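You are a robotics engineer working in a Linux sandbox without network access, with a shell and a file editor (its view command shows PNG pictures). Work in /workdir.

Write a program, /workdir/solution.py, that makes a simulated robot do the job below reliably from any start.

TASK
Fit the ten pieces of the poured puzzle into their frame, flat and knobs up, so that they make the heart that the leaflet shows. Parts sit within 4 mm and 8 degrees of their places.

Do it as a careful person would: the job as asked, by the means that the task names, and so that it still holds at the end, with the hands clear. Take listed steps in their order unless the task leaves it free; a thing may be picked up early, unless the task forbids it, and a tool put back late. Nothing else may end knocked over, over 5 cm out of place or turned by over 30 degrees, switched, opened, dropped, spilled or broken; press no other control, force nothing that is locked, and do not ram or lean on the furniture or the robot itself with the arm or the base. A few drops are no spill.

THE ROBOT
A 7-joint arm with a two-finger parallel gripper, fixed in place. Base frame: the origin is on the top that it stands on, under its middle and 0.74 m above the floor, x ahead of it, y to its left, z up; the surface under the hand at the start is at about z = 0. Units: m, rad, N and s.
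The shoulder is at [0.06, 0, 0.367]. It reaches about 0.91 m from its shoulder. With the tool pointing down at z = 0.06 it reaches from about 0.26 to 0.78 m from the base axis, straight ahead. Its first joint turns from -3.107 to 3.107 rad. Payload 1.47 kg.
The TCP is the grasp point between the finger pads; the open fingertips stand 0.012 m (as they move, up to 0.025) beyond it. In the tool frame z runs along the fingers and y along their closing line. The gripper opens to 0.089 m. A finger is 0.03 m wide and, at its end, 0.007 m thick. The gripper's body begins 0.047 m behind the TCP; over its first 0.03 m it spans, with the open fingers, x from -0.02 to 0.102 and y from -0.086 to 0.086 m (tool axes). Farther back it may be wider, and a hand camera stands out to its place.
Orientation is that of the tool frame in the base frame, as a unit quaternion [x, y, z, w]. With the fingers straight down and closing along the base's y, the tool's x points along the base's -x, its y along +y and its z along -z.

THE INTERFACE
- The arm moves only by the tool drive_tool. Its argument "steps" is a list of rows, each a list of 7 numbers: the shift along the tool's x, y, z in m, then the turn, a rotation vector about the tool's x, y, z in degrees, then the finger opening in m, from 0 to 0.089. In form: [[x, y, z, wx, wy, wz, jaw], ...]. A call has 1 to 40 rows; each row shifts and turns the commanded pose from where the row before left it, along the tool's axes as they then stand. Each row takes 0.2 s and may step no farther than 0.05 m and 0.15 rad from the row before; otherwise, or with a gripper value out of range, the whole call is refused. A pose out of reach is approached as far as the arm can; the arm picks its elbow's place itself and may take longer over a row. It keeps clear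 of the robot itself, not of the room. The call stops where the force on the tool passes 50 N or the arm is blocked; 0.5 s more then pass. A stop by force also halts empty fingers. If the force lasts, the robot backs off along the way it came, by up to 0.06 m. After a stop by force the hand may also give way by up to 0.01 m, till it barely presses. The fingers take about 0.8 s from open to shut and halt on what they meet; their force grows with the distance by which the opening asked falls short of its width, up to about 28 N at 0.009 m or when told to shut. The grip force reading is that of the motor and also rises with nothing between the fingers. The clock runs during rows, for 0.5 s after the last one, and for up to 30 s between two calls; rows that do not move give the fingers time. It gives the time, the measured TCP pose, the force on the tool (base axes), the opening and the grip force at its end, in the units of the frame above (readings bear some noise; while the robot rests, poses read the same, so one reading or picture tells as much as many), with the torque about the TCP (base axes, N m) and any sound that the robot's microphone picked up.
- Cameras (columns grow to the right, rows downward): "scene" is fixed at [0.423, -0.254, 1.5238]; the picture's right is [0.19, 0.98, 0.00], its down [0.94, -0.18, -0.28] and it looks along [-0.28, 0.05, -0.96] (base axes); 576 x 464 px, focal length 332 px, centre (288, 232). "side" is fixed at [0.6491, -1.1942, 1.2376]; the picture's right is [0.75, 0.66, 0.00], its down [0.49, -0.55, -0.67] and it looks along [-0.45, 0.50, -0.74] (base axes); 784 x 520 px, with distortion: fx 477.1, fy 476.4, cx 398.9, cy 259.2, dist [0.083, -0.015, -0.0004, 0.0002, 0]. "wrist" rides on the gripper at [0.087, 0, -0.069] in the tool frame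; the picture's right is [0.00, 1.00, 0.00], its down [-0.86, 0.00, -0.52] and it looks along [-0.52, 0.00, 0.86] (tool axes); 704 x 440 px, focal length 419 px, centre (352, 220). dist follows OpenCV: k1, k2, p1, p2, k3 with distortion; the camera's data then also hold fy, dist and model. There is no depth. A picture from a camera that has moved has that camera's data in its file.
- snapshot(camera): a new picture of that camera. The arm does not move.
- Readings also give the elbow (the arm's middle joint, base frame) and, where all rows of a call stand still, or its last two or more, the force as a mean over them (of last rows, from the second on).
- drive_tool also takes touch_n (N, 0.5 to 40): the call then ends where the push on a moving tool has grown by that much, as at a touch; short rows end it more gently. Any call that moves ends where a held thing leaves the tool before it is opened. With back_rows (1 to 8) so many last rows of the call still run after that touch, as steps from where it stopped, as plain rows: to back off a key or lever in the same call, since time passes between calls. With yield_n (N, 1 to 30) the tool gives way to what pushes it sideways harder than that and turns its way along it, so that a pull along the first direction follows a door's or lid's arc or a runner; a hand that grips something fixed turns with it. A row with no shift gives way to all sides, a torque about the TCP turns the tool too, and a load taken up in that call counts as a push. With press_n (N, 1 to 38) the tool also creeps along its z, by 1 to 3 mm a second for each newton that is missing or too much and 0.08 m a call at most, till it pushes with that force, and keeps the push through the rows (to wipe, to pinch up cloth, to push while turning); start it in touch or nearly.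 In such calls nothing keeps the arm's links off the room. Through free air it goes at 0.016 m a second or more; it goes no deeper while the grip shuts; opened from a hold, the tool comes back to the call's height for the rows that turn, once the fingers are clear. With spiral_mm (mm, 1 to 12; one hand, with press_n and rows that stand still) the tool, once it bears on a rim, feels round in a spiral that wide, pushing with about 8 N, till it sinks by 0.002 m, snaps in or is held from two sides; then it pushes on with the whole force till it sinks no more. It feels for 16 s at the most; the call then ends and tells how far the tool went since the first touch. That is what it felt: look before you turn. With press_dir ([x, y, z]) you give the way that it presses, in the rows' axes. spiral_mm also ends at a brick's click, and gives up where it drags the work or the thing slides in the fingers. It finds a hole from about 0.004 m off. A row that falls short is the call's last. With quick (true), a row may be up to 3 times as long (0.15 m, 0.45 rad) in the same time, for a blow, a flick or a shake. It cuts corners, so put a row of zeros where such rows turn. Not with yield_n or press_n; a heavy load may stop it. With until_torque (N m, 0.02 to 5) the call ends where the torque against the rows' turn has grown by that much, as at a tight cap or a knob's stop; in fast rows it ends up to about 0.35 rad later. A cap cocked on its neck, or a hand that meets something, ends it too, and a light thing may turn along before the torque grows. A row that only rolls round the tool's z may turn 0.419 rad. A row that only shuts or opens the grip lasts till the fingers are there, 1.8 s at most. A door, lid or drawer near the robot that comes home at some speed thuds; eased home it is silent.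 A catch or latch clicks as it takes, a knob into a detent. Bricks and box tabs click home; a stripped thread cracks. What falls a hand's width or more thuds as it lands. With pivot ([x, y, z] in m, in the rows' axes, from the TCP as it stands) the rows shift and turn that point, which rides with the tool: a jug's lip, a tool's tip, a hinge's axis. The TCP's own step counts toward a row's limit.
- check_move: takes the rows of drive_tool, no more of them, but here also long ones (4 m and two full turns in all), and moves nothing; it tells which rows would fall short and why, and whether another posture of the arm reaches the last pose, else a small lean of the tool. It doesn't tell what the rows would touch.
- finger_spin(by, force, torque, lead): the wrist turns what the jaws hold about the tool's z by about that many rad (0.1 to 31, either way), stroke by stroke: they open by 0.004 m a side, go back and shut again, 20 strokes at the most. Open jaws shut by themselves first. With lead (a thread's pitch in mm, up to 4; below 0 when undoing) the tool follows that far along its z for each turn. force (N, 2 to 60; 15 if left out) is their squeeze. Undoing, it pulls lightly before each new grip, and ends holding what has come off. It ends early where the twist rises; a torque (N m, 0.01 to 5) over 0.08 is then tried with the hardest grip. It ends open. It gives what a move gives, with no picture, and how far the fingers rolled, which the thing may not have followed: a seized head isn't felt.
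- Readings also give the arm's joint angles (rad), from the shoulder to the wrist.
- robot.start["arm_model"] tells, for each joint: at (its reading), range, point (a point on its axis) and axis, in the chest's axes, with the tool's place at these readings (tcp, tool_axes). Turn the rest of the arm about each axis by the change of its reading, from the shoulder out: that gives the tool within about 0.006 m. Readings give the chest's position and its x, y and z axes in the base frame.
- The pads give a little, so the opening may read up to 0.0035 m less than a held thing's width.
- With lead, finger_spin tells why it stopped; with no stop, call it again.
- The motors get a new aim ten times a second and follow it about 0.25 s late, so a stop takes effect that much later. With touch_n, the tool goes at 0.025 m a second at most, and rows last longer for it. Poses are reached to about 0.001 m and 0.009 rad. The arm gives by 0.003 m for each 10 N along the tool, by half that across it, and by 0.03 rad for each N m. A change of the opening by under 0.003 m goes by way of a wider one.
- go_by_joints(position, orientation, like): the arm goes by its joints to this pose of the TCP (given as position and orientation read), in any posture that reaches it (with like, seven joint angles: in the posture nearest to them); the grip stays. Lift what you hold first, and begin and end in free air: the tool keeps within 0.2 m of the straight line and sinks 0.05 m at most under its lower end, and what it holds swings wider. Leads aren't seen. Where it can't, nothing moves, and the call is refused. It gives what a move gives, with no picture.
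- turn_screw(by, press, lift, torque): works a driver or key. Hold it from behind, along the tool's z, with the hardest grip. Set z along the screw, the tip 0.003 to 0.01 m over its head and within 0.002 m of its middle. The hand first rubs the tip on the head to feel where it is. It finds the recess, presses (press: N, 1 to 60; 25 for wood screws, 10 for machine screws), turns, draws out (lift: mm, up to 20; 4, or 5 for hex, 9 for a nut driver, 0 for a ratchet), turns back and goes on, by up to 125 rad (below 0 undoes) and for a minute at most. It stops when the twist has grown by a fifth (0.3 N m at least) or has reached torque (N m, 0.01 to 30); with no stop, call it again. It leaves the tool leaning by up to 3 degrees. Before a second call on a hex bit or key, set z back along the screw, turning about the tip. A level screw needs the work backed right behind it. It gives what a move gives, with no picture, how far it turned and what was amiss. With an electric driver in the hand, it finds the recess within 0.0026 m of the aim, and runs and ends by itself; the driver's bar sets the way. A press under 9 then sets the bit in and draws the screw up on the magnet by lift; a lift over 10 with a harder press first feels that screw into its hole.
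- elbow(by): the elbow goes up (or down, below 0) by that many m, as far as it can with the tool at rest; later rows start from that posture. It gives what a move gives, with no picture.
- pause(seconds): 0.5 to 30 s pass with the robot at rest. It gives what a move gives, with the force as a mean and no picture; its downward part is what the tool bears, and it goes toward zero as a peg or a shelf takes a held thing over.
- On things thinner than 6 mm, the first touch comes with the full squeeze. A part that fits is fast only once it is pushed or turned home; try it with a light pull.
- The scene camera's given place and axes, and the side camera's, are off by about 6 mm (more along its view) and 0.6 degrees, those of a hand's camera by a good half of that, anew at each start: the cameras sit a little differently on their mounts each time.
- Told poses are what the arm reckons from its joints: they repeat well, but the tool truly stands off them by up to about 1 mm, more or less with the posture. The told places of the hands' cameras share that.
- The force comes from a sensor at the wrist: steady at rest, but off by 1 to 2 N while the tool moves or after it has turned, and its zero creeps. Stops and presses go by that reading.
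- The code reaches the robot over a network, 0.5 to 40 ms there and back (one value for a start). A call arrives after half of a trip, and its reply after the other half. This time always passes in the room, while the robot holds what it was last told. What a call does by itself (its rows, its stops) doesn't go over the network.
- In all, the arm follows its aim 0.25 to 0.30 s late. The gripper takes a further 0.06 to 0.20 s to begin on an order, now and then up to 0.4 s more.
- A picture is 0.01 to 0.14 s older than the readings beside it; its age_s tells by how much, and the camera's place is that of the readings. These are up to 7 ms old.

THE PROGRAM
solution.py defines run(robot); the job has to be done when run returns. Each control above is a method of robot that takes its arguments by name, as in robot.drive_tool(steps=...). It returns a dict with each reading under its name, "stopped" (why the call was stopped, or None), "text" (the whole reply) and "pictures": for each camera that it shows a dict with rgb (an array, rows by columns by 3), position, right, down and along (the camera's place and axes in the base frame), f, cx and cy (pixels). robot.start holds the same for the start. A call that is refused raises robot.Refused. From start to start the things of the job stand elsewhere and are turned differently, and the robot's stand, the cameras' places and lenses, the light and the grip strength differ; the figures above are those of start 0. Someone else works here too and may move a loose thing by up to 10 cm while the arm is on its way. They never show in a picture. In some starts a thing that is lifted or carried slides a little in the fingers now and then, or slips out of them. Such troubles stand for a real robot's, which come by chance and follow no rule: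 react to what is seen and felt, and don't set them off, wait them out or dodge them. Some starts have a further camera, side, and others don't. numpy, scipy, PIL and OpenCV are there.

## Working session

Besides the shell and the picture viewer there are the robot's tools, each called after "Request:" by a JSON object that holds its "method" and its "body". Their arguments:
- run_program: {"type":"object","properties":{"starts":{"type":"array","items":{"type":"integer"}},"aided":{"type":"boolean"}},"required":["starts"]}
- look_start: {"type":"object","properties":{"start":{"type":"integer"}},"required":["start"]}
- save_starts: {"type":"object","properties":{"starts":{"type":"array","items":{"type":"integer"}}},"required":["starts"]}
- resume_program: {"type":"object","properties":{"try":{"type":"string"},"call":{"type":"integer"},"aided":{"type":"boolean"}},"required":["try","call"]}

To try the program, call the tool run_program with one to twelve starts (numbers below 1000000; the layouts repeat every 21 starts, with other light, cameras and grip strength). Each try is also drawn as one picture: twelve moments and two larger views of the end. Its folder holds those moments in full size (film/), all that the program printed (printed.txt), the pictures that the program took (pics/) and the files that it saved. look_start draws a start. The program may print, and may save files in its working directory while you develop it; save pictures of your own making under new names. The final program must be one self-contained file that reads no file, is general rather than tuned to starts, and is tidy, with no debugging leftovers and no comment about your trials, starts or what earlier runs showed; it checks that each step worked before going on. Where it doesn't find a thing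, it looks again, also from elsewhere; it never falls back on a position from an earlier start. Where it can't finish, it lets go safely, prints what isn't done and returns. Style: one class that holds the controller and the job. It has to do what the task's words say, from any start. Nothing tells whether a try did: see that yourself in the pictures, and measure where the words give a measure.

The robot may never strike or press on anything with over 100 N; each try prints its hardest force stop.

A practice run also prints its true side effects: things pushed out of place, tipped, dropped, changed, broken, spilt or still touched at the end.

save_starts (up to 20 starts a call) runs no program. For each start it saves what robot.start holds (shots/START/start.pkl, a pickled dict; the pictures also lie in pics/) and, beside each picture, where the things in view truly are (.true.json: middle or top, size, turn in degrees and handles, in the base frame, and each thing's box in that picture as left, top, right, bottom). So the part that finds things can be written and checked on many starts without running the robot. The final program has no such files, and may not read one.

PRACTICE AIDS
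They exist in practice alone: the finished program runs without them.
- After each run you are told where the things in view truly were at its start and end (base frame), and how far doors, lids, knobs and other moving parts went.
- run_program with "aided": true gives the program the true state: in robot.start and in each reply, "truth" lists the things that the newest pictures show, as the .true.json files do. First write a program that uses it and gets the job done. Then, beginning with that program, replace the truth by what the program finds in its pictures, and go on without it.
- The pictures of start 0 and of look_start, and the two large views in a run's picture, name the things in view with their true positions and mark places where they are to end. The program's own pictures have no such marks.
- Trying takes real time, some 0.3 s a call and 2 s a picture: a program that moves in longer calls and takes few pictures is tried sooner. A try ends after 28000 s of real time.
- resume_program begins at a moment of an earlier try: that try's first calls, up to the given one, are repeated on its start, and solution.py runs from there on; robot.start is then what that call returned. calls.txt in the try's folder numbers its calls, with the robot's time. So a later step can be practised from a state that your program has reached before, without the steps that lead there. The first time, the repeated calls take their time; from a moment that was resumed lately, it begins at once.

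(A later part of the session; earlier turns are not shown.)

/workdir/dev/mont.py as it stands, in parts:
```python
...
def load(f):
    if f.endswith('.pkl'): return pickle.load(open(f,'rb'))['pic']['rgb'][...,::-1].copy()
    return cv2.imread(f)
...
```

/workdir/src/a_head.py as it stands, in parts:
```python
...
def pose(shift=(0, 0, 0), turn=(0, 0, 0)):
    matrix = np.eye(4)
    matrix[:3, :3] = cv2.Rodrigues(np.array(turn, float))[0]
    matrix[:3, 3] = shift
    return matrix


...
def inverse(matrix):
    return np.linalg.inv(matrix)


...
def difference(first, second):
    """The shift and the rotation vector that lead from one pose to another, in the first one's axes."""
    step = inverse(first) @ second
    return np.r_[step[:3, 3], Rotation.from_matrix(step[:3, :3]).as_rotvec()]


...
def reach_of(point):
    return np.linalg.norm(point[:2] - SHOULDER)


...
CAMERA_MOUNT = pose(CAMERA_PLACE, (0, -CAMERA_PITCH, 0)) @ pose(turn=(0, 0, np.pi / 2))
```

```bash
cd /workdir && cat dev/ba.py dev/ba2.py dev/mont.py; ls runs/009_start32; cat runs/009_start32/log.txt | cut -c1-150; python3 - <<'E'
import pickle
d=pickle.load(open('runs/009_start32/014_p0.pkl','rb'))
print({k:v for k,v in d.items() if k not in('pic','text','truth')})
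print({k:v for k,v in d['pic'].items() if k!='rgb'})
for t in d['truth']: print(t)
E
```

```text
import numpy as np,cv2,pickle,glob
from scipy.spatial.transform import Rotation as Ro
from scipy.optimize import least_squares
from scipy.ndimage import map_coordinates,gaussian_filter1d
np.set_printoptions(precision=3,suppress=True,linewidth=160)
def Rz(a): return Ro.from_rotvec([0,0,a]).as_matrix()
class V:
    def __init__(s,f):
        s.d=d=pickle.load(open(f,'rb'));p=d['pic'];s.name=f
        s.rgb=p['rgb'];s.im=s.rgb.astype(np.float32)
        s.R=Ro.from_matrix(np.array([p['right'],p['down'],p['along']]).T).as_matrix();s.p=np.array(p['position'])*1e3;s.f=p['f']
    def cam(s,he,dv=np.zeros(6)):
        R=Ro.from_rotvec(dv[3:]*1e-3).as_matrix()@s.R@Ro.from_rotvec(he[3:6]*1e-3).as_matrix(); return R,s.p+s.R@he[:3]+dv[:3]
    def proj(s,P,he,dv=np.zeros(6)):
        R,p=s.cam(he,dv);X=(P-p)@R;x=X[:,:2]/X[:,2:]
        x=x*(1+he[7]*1e-2*(x**2).sum(1,keepdims=True))
        return x*(s.f+he[6])+[351.5,219.5]
    def edges(s,uv,uv2,rng):
        t=uv2-uv;t/=np.linalg.norm(t,axis=1,keepdims=True);n=np.c_[t[:,1],-t[:,0]]
        o=np.arange(-rng-2,rng+2.01,.25);pr=0
        for k in(-1,0,1):
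            q=(uv[:,None]+n[:,None]*o[None,:,None]+k*t[:,None]).astype(np.float32)
            pr=pr+cv2.remap(s.im,q[...,0],q[...,1],cv2.INTER_CUBIC)/3
        g=np.linalg.norm(gaussian_filter1d(pr,2.5,axis=1,order=1),axis=2)*4
        pk=(g[:,1:-1]>g[:,:-2])&(g[:,1:-1]>=g[:,2:])&(np.abs(o[1:-1])<=rng)
        sc=pk*g[:,1:-1]*np.exp(-.5*(o[1:-1]/rng)**2);i=sc.argmax(1)+1;r=np.arange(len(i))
        a,b,c=g[r,i-1],g[r,i],g[r,i+1];off=o[i]+.125*(a-c)/(a-2*b+c-1e-9)
        ok=(sc.max(1)>4)&(uv[:,0]>rng+3)&(uv[:,0]<700-rng)&(uv[:,1]>rng+3)&(uv[:,1]<436-rng)&~((uv[:,1]>295)&(np.abs(uv[:,0]-358)>150))
        return uv+n*off[:,None],n,ok
def heart(a,y0,g,step=2.):
    s=np.sqrt(.5);out=[]
    t=np.arange(3,105,step)/105*a
    out.append(np.c_[t*s+g*s,y0+t*s-g*s])
    th=np.arange(0,np.pi-.05,step/52.5)-np.pi/4
    out.append(np.c_[a*s/2+(a/2+g)*np.cos(th),y0+1.5*a*s+(a/2+g)*np.sin(th)])
    P=np.vstack(out);T=np.gradient(P,axis=0);T/=np.linalg.norm(T,axis=1,keepdims=True)
    return np.vstack([P,P[::-1]*[-1,1]]),np.vstack([T,T[::-1]*[1,-1]])
def poly(Vs,step=2,m=2,ns=None):
    P=[];T=[];I=[]
    for k,(a,b) in enumerate(zip(Vs,np.roll(Vs,-1,0))):
        L=np.linalg.norm(b-a);t=np.arange(m,L-m+1e-6,step)
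        P.append(a+(b-a)/L*t[:,None]);T.append(np.tile((b-a)/L,(len(t),1)));I+=[k]*len(t)
    return np.vstack(P),np.vstack(T),np.array(I)
def W(P,pose,z):
    return np.c_[P,np.broadcast_to(z,len(P))]@Rz(pose[2]).T+[pose[0],pose[1],0]
exec(open('dev/ba.py').read())
from scipy.sparse import lil_matrix
px=dict(A=(205,175),B=(299,310),C=(288,352),D=(124,436),E=(459,243),F=(399,509),G=(459,509),H=(278,609),I=(459,313),J=(650,148),K=(625.5,331),Q=(625,334),L=(815,361),M=(459,519),N=(598,521),O=(666,587),T=(459,797),U=(459,197))
names=list(px);V0=np.array([((u-459)/4,(440-v)/4) for u,v in px.values()])
# counter-clockwise corners; '~' = along the heart's outline
PCS=['DCBA~','ABEU~','FGEBC','TGFH~','HFCD~','MNQKI','ONMT~','UIKJ~','LQNO~','JKQL~']
S=np.sqrt(.5)
def outline(t,side,g,y0,a=105):
    t=np.asarray(t,float);th=(t-a)/(a/2)-np.pi/4
    x=np.where(t<a,t*S-g*S,a*S/2+(a/2-g)*np.cos(th));y=np.where(t<a,y0+t*S+g*S,y0+1.5*a*S+(a/2-g)*np.sin(th))
    return np.stack([x*side,y],-1)
def tpar(p):
    t=np.arange(0,270,.1);return t[np.linalg.norm(outline(t,1,0,-89.1)-[abs(p[0]),p[1]],axis=1).argmin()]
def samples(k,Vs,g,go,y0):
    s=PCS[k];c=s.rstrip('~');P=[];T=[];I=[]
    prs=list(zip(c,c[1:]))+([] if '~' in s else [(c[-1],c[0])])
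    for j,(a,b) in enumerate(prs):
        ia,ib=names.index(a),names.index(b);L0=np.linalg.norm(V0[ia]-V0[ib]);f=np.arange(2.5 if a!='T' else 4,L0-(2.5 if b!='T' else 4),1)/L0
        d=Vs[ib]-Vs[ia];t=d/np.linalg.norm(d)
        P.append(Vs[ia]+f[:,None]*d+g*np.array([-t[1],t[0]]));T.append(np.tile(t,(len(f),1)));I+=[j]*len(f)
    if '~' in s:
        side=-1 if k<5 else 1;t0,t1=tpar(V0[names.index(c[-1])]),tpar(V0[names.index(c[0])]);sg=np.sign(t1-t0)
        t=np.arange(t0+3*sg,t1-3*sg,sg);p=outline(t,side,go,y0);P.append(p);T.append((outline(t+.01*sg,side,go,y0)-p)/.01);I+=[9]*len(t)
    return np.vstack(P),np.vstack(T),np.array(I)
import sys,pickle,cv2,numpy as np,glob
def load(f):
    if f.endswith('.pkl'): return pickle.load(open(f,'rb'))['pic']['rgb'][...,::-1].copy()
    return cv2.imread(f)
def mont(ims,cols,out,w=None):
    if w: ims=[cv2.resize(i,(w,int(w*ims[0].shape[0]/ims[0].shape[1])),interpolation=cv2.INTER_AREA) for i in ims]
    ims=list(ims)
    while len(ims)%cols: ims.append(np.zeros_like(ims[0]))
    cv2.imwrite(out,np.vstack([np.hstack(ims[i:i+cols]) for i in range(0,len(ims),cols)]))
if __name__=='__main__':
    out,cols,w=sys.argv[1],int(sys.argv[2]),int(sys.argv[3])
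    ims=[]
    for f in sys.argv[4:]:
        i=load(f); cv2.putText(i,f.split('/')[-1][:-4],(5,25),0,0.9,(0,0,255),2); ims.append(i)
    mont(ims,cols,out,w)
000_s.pkl
001_s.pkl
002_s.pkl
003_s.pkl
004_s.pkl
005_s.pkl
006_s.pkl
007_s.pkl
008_s.pkl
009_s.pkl
010_frame.pkl
011_frame.pkl
012_frame.pkl
013_frame.pkl
014_p0.pkl
015_p1.pkl
016_p2.pkl
017_p3.pkl
018_p4.pkl
019_p5.pkl
020_p6.pkl
021_p7.pkl
022_p8.pkl
023_p9.pkl
calls.txt
film
film.png
log.txt
pics
printed.txt
solution.py
rise True [0.031, -0.499, 0.002, 2.412, -0.003, 1.23, 0.009]
True [1.382, -0.464, 0.017, 2.784, 0.007, 0.017, 0.0]
True [0.628, -0.468, -0.031, 2.784, -0.072, 0.021, 0.058]
True [-0.141, -0.468, -0.066, 2.787, -0.166, 0.014, 0.127]
True [-0.955, -0.466, -0.01, 2.779, -0.019, 0.028, 0.014]
True [-1.719, -0.468, -0.054, 2.782, -0.141, 0.026, 0.106]
True [-1.497, -0.567, -0.017, 2.525, -0.012, 0.969, 0.01]
True [-0.838, -0.56, 0.002, 2.519, 0.0, 0.976, 0.002]
True [-0.147, -0.564, -0.005, 2.52, -0.003, 0.974, 0.005]
True [0.513, -0.564, 0.019, 2.52, 0.009, 0.974, -0.009]
True [1.234, -0.564, -0.016, 2.52, -0.014, 0.974, 0.014]
-130 0 8 0.27 True None [-0.867, -0.18, -0.023, 2.623, -0.007, 0.7, 2.229]
-45 0 8 0.27 True None [-0.728, -0.094, -0.155, 2.531, -0.021, 0.705, 0.766]
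45 0 8 0.27 True None [-0.735, -0.093, -0.077, 2.532, -0.01, 0.703, -0.738]
130 0 8 0.27 True None [-0.677, -0.182, -0.131, 2.623, -0.037, 0.698, -2.199]
0 10 10 0.18 True None [-1.609, 0.429, -0.002, 2.265, -0.005, 0.276, 0.002]
0 10 10 0.18 True None [-1.377, 0.276, 0.044, 2.539, -0.077, 0.154, 0.058]
90 20 10 0.22 True None [-2.145, -0.443, -0.038, 3.089, 0.421, 0.733, -2.477]
60 10 10 0.18 True None [0.175, -0.173, 0.021, 3.061, 0.735, 0.241, -1.857]
30 10 10 0.18 True None [-0.456, -0.161, 0.393, 3.067, 1.11, 0.14, -1.475]
0 10 10 0.18 True None [0.0, 0.255, 0.031, 2.574, -0.035, 0.14, 0.021]
0 10 10 0.18 True None [-0.977, 0.394, -0.019, 2.33, 0.033, 0.244, -0.023]
0 10 10 0.18 True None [-1.611, -0.094, -0.049, 3.098, -0.201, -0.038, 0.134]
0 -20 10 0.22 True None [-0.169, -0.454, -0.007, 3.053, -0.003, 0.892, 0.005]
0 10 10 0.18 True None [-1.011, 0.862, -0.014, 1.477, 0.016, 0.628, -0.01]
{'stopped': None, 'clock': 79.0, 'position': [0.04, -0.5043, 0.106], 'orientation': [-0.691, 0.717, -0.059, -0.062], 'contact_force': [0.4, 0.4, 0.0], 'ft_torque': [0.0, 0.05, 0.0], 'opening': 0.0888, 'gripper_force': 0.0, 'joint angles': [-1.609, 0.429, -0.002, 2.265, -0.005, 0.276, 0.002], 'elbow': [0.0539, -0.17, 0.612], 'chest position': [-0.0001, 0.0001, 0.3672], 'chest axes': [[1.0, 0.0, 0.0], [0.0, 1.0, 0.0], [0.0, 0.0, 1.0]], 'aim': array([[-0.03805804, -0.999253  , -0.00671066,  0.04049643],
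       [-0.9840721 ,  0.03864514, -0.17351846, -0.5043066 ],
       [ 0.17364818,  0.        , -0.98480775,  0.10558405],
       [ 0.        ,  0.        ,  0.        ,  1.        ]])}
{'position': array([ 0.0383, -0.5775,  0.1889]), 'right': array([-0.9994,  0.0344,  0.0011]), 'down': array([0.0324, 0.9304, 0.3652]), 'along': array([ 0.0115,  0.365 , -0.9309]), 'f': 418.9, 'cx': 352.0, 'cy': 220.0, 'age_s': 0.016}
{'name': 'puzzle frame', 'centre': [0.303, -0.275, 0.013], 'size': [0.22, 0.21, 0.026], 'yaw': -90.0, 'tilt': 0, 'foot_top_z': [0.0, 0.026]}
{'name': 'puzzle piece', 'centre': [0.039, -0.543, 0.012], 'size': [0.049, 0.065, 0.024], 'yaw': -99.0, 'tilt': 0, 'foot_top_z': [0.0, 0.024]}
{'name': 'puzzle piece', 'centre': [0.176, -0.455, 0.012], 'size': [0.064, 0.042, 0.024], 'yaw': -21.0, 'tilt': 0, 'foot_top_z': [0.0, 0.024]}
{'name': 'puzzle piece', 'centre': [0.051, -0.176, 0.012], 'size': [0.043, 0.066, 0.024], 'yaw': 17.0, 'tilt': 0, 'foot_top_z': [0.0, 0.024]}
{'name': 'puzzle piece', 'centre': [0.304, 0.073, 0.012], 'size': [0.045, 0.07, 0.024], 'yaw': 172.0, 'tilt': 0, 'foot_top_z': [0.0, 0.024]}
{'name': 'puzzle piece', 'centre': [0.327, -0.056, 0.012], 'size': [0.069, 0.064, 0.024], 'yaw': -61.0, 'tilt': 0, 'foot_top_z': [0.0, 0.024]}
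{'name': 'puzzle piece', 'centre': [0.52, 0.018, 0.012], 'size': [0.041, 0.052, 0.024], 'yaw': 48.0, 'tilt': 0, 'foot_top_z': [0.0, 0.024]}
{'name': 'puzzle piece', 'centre': [0.345, -0.443, 0.012], 'size': [0.05, 0.068, 0.024], 'yaw': -103.0, 'tilt': 0, 'foot_top_z': [0.0, 0.024]}
{'name': 'puzzle piece', 'centre': [0.054, -0.304, 0.012], 'size': [0.047, 0.047, 0.024], 'yaw': -61.0, 'tilt': 0, 'foot_top_z': [0.0, 0.024]}
{'name': 'puzzle piece', 'centre': [0.168, -0.019, 0.012], 'size': [0.054, 0.063, 0.024], 'yaw': -59.0, 'tilt': 0, 'foot_top_z': [0.0, 0.024]}
{'name': 'puzzle piece', 'centre': [0.432, -0.608, 0.012], 'size': [0.047, 0.054, 0.024], 'yaw': -94.0, 'tilt': 0, 'foot_top_z': [0.0, 0.024]}
{'name': 'dabbing brush', 'centre': [0.156, -0.735, 0.028], 'size': [0.16, 0.007, 0.008], 'yaw': -90.0, 'tilt': 18, 'foot_top_z': [0.023, 0.032]}
{'name': 'brush holder', 'centre': [0.169, -0.755, 0.02], 'size': [0.16, 0.064, 0.04], 'yaw': -90.0, 'tilt': 0, 'foot_top_z': [0.0, 0.04]}
{'name': 'upright stir stick', 'centre': [0.188, -0.819, 0.069], 'size': [0.01, 0.002, 0.114], 'yaw': -90.0, 'tilt': 2, 'foot_top_z': [0.012, 0.126]}
{'name': 'board rest', 'centre': [0.315, -0.745, 0.016], 'size': [0.09, 0.08, 0.032], 'yaw': -90.0, 'tilt': 0, 'foot_top_z': [0.0, 0.032]}
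{'name': 'bare plywood heart', 'centre': [0.31, -0.746, 0.035], 'size': [0.179, 0.164, 0.007], 'yaw': -82.0, 'tilt': 0, 'foot_top_z': [0.032, 0.039]}
```

```bash
cd /workdir && python3 dev/mont.py v/m1.png 4 1900 runs/009_start32/0*.pkl
```

```text
(no output)
```

View /workdir/v/m1.png

```text
read_image /workdir/v/m1.png failed: ret.returncode=1, ret.stderr=b'convert: the picture is 7600x7122 pixels; each side may be at most 4096\n'
```

```bash
cd /workdir && python3 dev/mont.py v/m1.png 4 480 runs/009_start32/0*.pkl
```

```text
(no output)
```

View /workdir/v/m1.png

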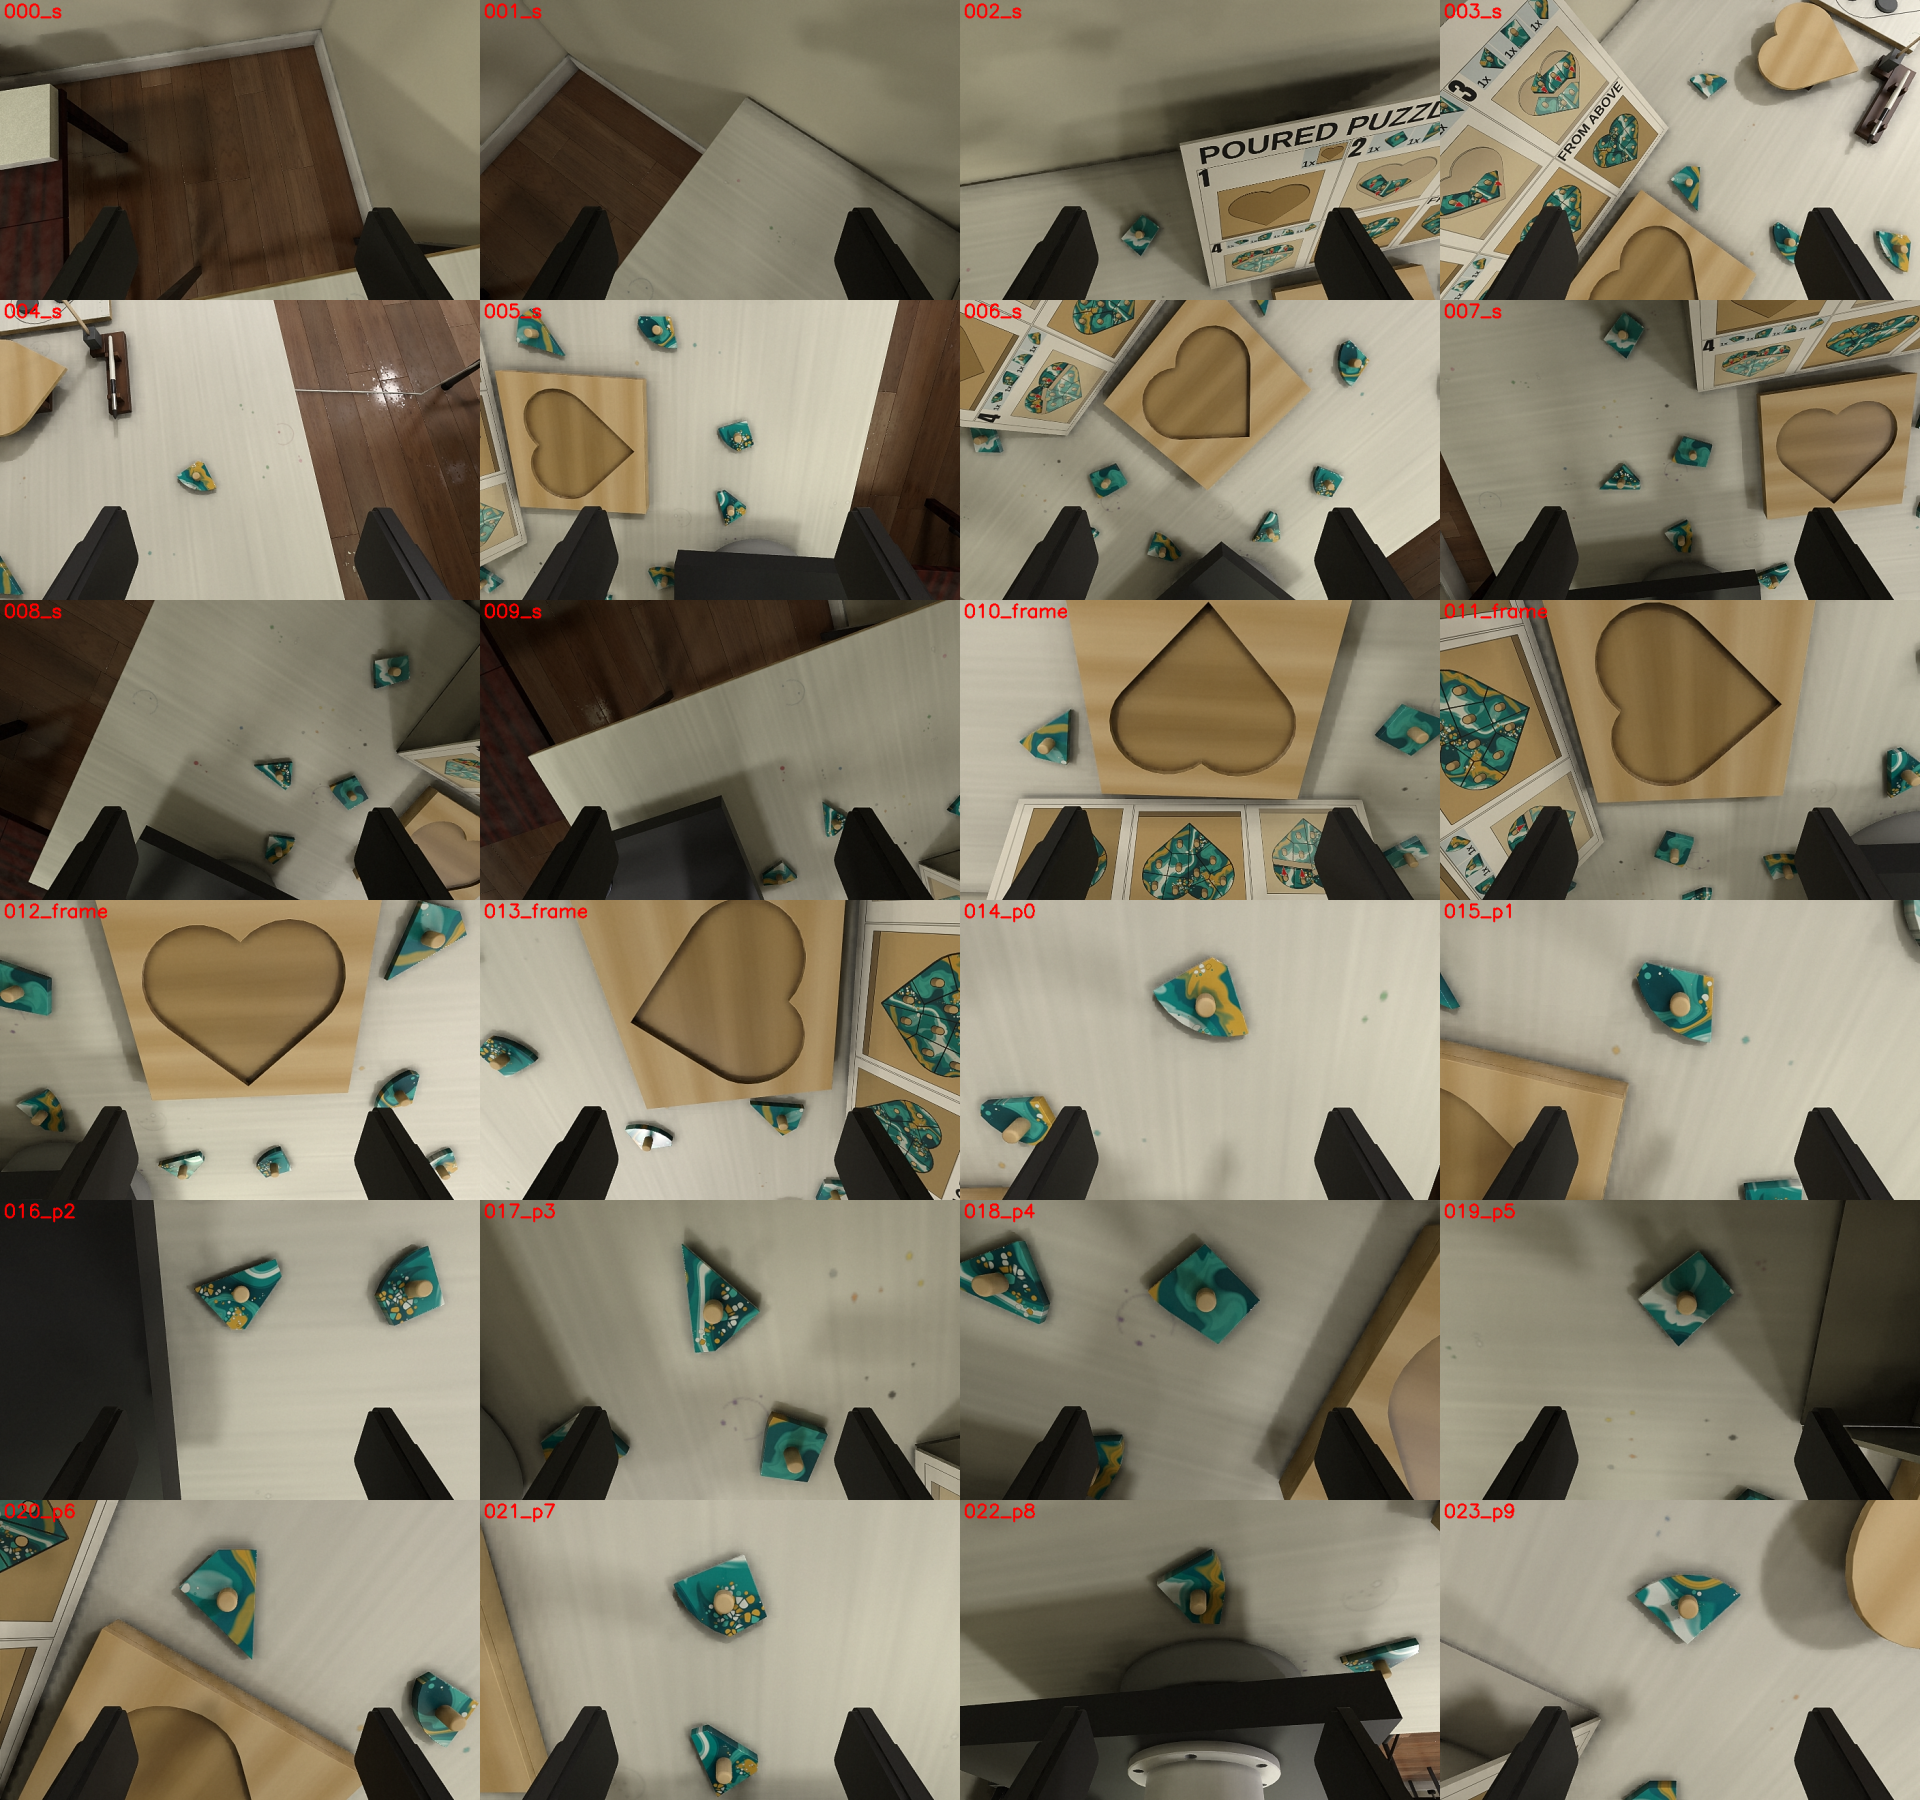

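```bash
cd /workdir && ls runs/006_start13 runs/007_start13 | head -80 && python3 dev/mont.py v/m1.png 3 640 $(ls runs/006_start13/*.pkl | tail -9)
```

```text
runs/006_start13:
000_pre.pkl
001_down.pkl
002_grip.pkl
003_lift.pkl
004_hover.pkl
005_in.pkl
006_after.pkl
007_pre.pkl
008_down.pkl
009_grip.pkl
010_lift.pkl
011_hover.pkl
012_in.pkl
013_after.pkl
014_pre.pkl
015_down.pkl
016_grip.pkl
017_lift.pkl
018_hover.pkl
019_in.pkl
020_after.pkl
calls.txt
film
film.png
pics
printed.txt
solution.py

runs/007_start13:
000_j.pkl
001_0.pkl
002_x.pkl
003_x.pkl
004_x.pkl
005_x.pkl
006_x.pkl
007_xy.pkl
008_xy.pkl
009_xy.pkl
010_xy.pkl
011_xy.pkl
012_y.pkl
013_y.pkl
014_y.pkl
015_z.pkl
016_z.pkl
017_z.pkl
018_r.pkl
019_r.pkl
020_r.pkl
021_r.pkl
022_r.pkl
023_big.pkl
024_p.pkl
025_big.pkl
026_p.pkl
027_big.pkl
028_p.pkl
029_j.pkl
030_0.pkl
031_j.pkl
032_0.pkl
033_j.pkl
034_0.pkl
035_j.pkl
036_0.pkl
037_p0.pkl
038_p0.pkl
039_p2.pkl
040_p2.pkl
041_p2.pkl
042_p4.pkl
043_p4.pkl
044_p3.pkl
045_p3.pkl
calls.txt
film
film.png
pics
```

View /workdir/v/m1.png

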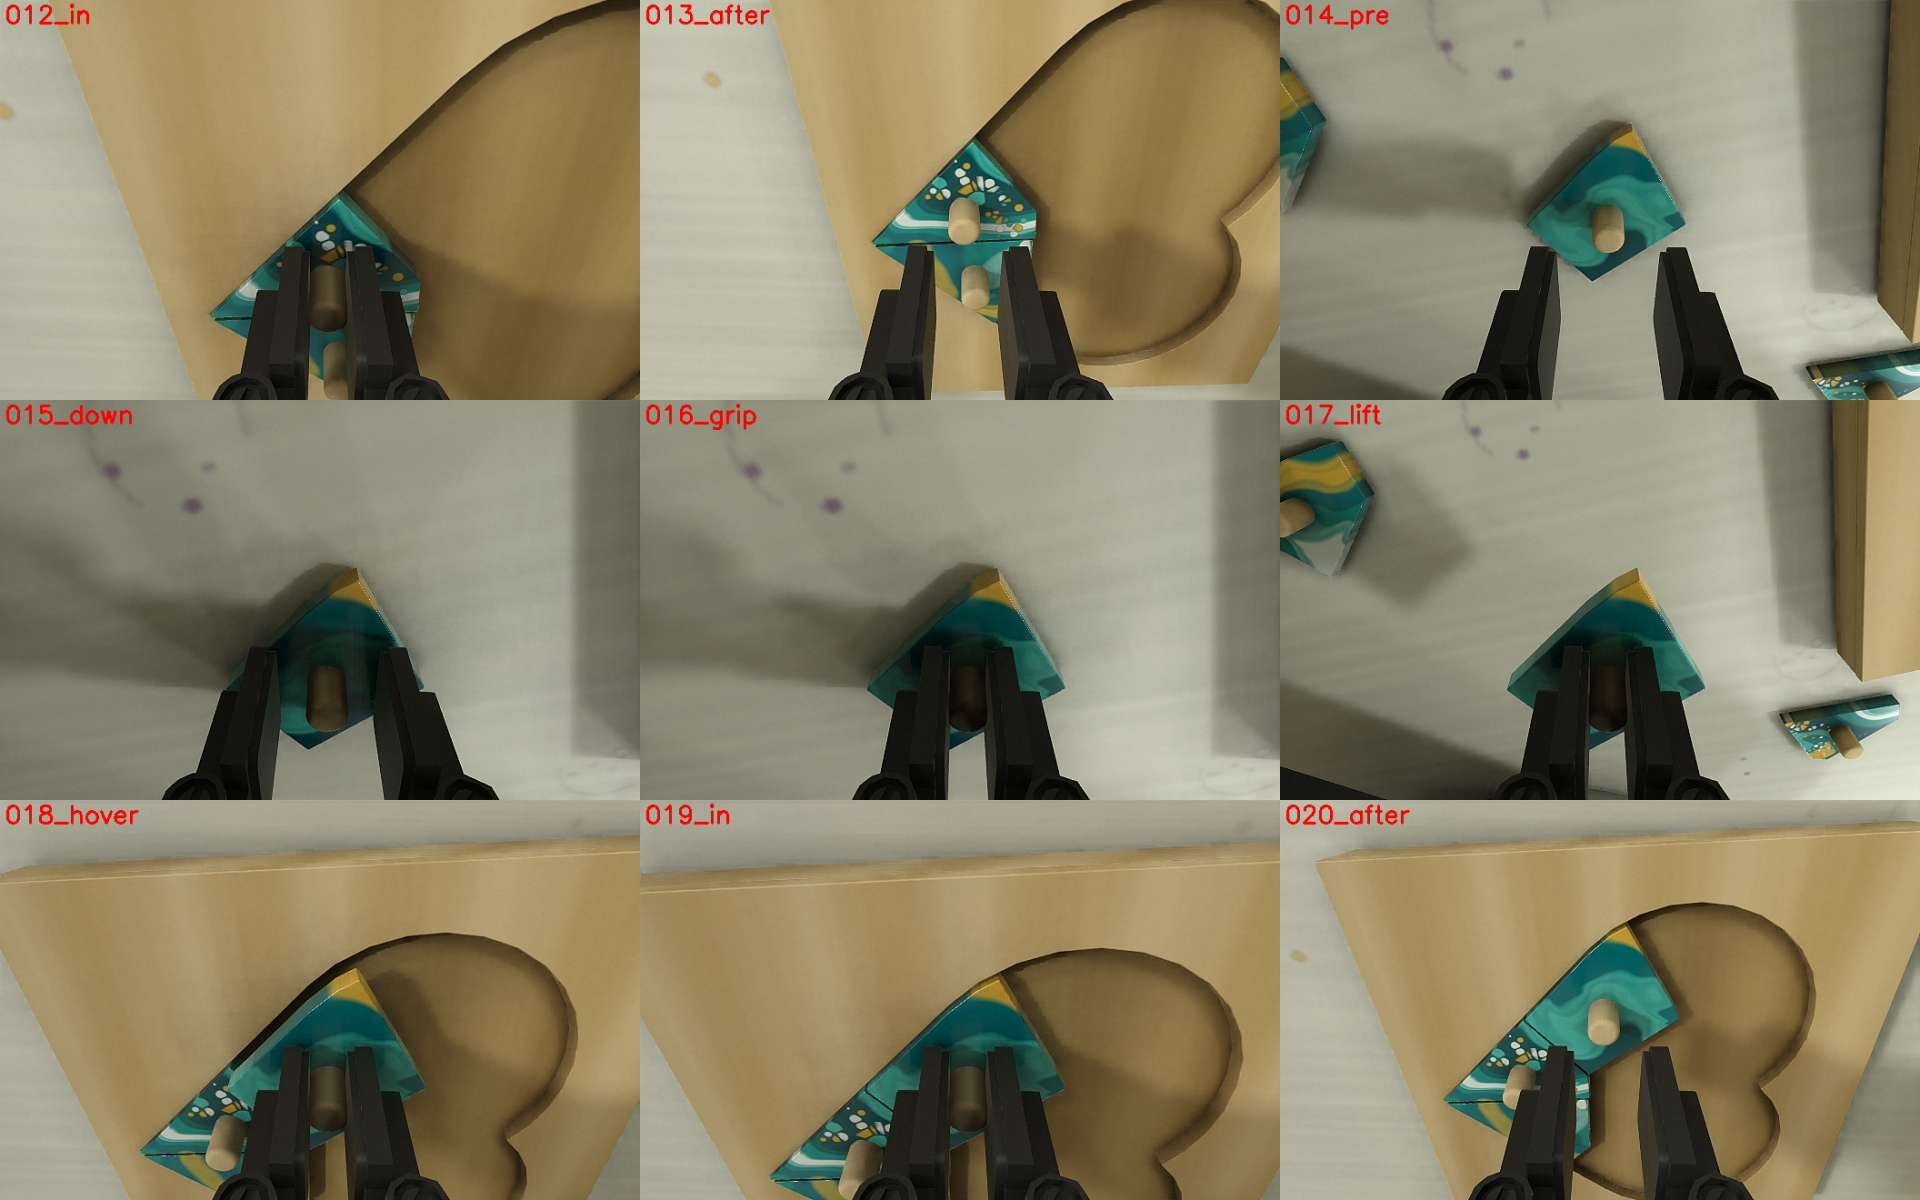

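```bash
cd /workdir && python3 - <<'E'
import pickle,glob,json,numpy as np
exec(open('src/a_head.py').read())
np.set_printoptions(precision=4,suppress=True,linewidth=160)
names={}
for s in list(range(23))+[42]:
    d=pickle.load(open(f'shots/{s}/start.pkl','rb'));p=d['pictures']['wrist']
    H=pose(d['position'],Rotation.from_quat(d['orientation']).as_rotvec())
    C=pose(p['position'],Rotation.from_matrix(np.array([p[k] for k in('right','down','along')]).T).as_rotvec())
    if s<8: print(s,difference(CAMERA_MOUNT,inverse(H)@C)*1e3,p['f'],p['cx'],p['cy'],p['rgb'].shape,[k for k in p if k not in('rgb','position','right','down','along','f','cx','cy')])
    for f in glob.glob(f'shots/{s}/pics/*.true.json'):
        j=json.load(open(f)); L=j if isinstance(j,list) else [v for v in j.values() if isinstance(v,list)][0]
        for t in L:
            c=np.array(t['centre']);names.setdefault(t['name'],[]).append((reach_of(c),t['foot_top_z'][1]))
for k,v in names.items(): v=np.array(v);print(k,len(v),v[:,0].min().round(2),v[:,0].max().round(2),v[:,1].max())
print([pickle.load(open(f'shots/{s}/start.pkl','rb'))['pictures']['wrist']['f'] for s in range(23)])
E
```

```text
0 [-0.2    -0.7507 -0.4249  1.6293  2.097  -0.3833] 418.9 352.0 220.0 (440, 704, 3) ['age_s']
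1 [-0.6     0.2229  0.0178 -0.0623  0.5559  0.8967] 418.9 352.0 220.0 (440, 704, 3) ['age_s']
2 [-0.0281  0.8398  0.4234 -0.1692 -2.0508 -1.5969] 418.9 352.0 220.0 (440, 704, 3) ['age_s']
3 [-0.527  -0.2097  0.9248  0.9688 -2.2129 -0.6057] 418.9 352.0 220.0 (440, 704, 3) ['age_s']
4 [ 0.3     0.3762  0.3442 -0.1996  0.4193  2.334 ] 418.9 352.0 220.0 (440, 704, 3) ['age_s']
5 [ 0.3719  0.667   0.3702  0.9905 -0.6768  0.6148] 418.9 352.0 220.0 (440, 704, 3) ['age_s']
6 [ 0.     -0.4618 -0.3959 -0.0623  0.5068  0.3051] 418.9 352.0 220.0 (440, 704, 3) ['age_s']
7 [-0.7266 -0.0192  0.2221 -1.4513 -0.0443  0.048 ] 418.9 352.0 220.0 (440, 704, 3) ['age_s']
puzzle frame 72 0.27 0.55 0.026
puzzle piece 720 0.11 0.8 0.024
puzzle leaflet 45 0.53 0.73 0.265
dabbing brush 9 0.71 0.8 0.032
bare plywood heart 3 0.82 0.82 0.039
brush holder 3 0.78 0.78 0.04
board rest 3 0.82 0.82 0.032
upright stir stick 3 0.84 0.84 0.126
[418.9, 418.9, 418.9, 418.9, 418.9, 418.9, 418.9, 418.9, 418.9, 418.9, 418.9, 418.9, 418.9, 418.9, 418.9, 418.9, 418.9, 418.9, 418.9, 418.9, 418.9, 418.9, 418.9]
```

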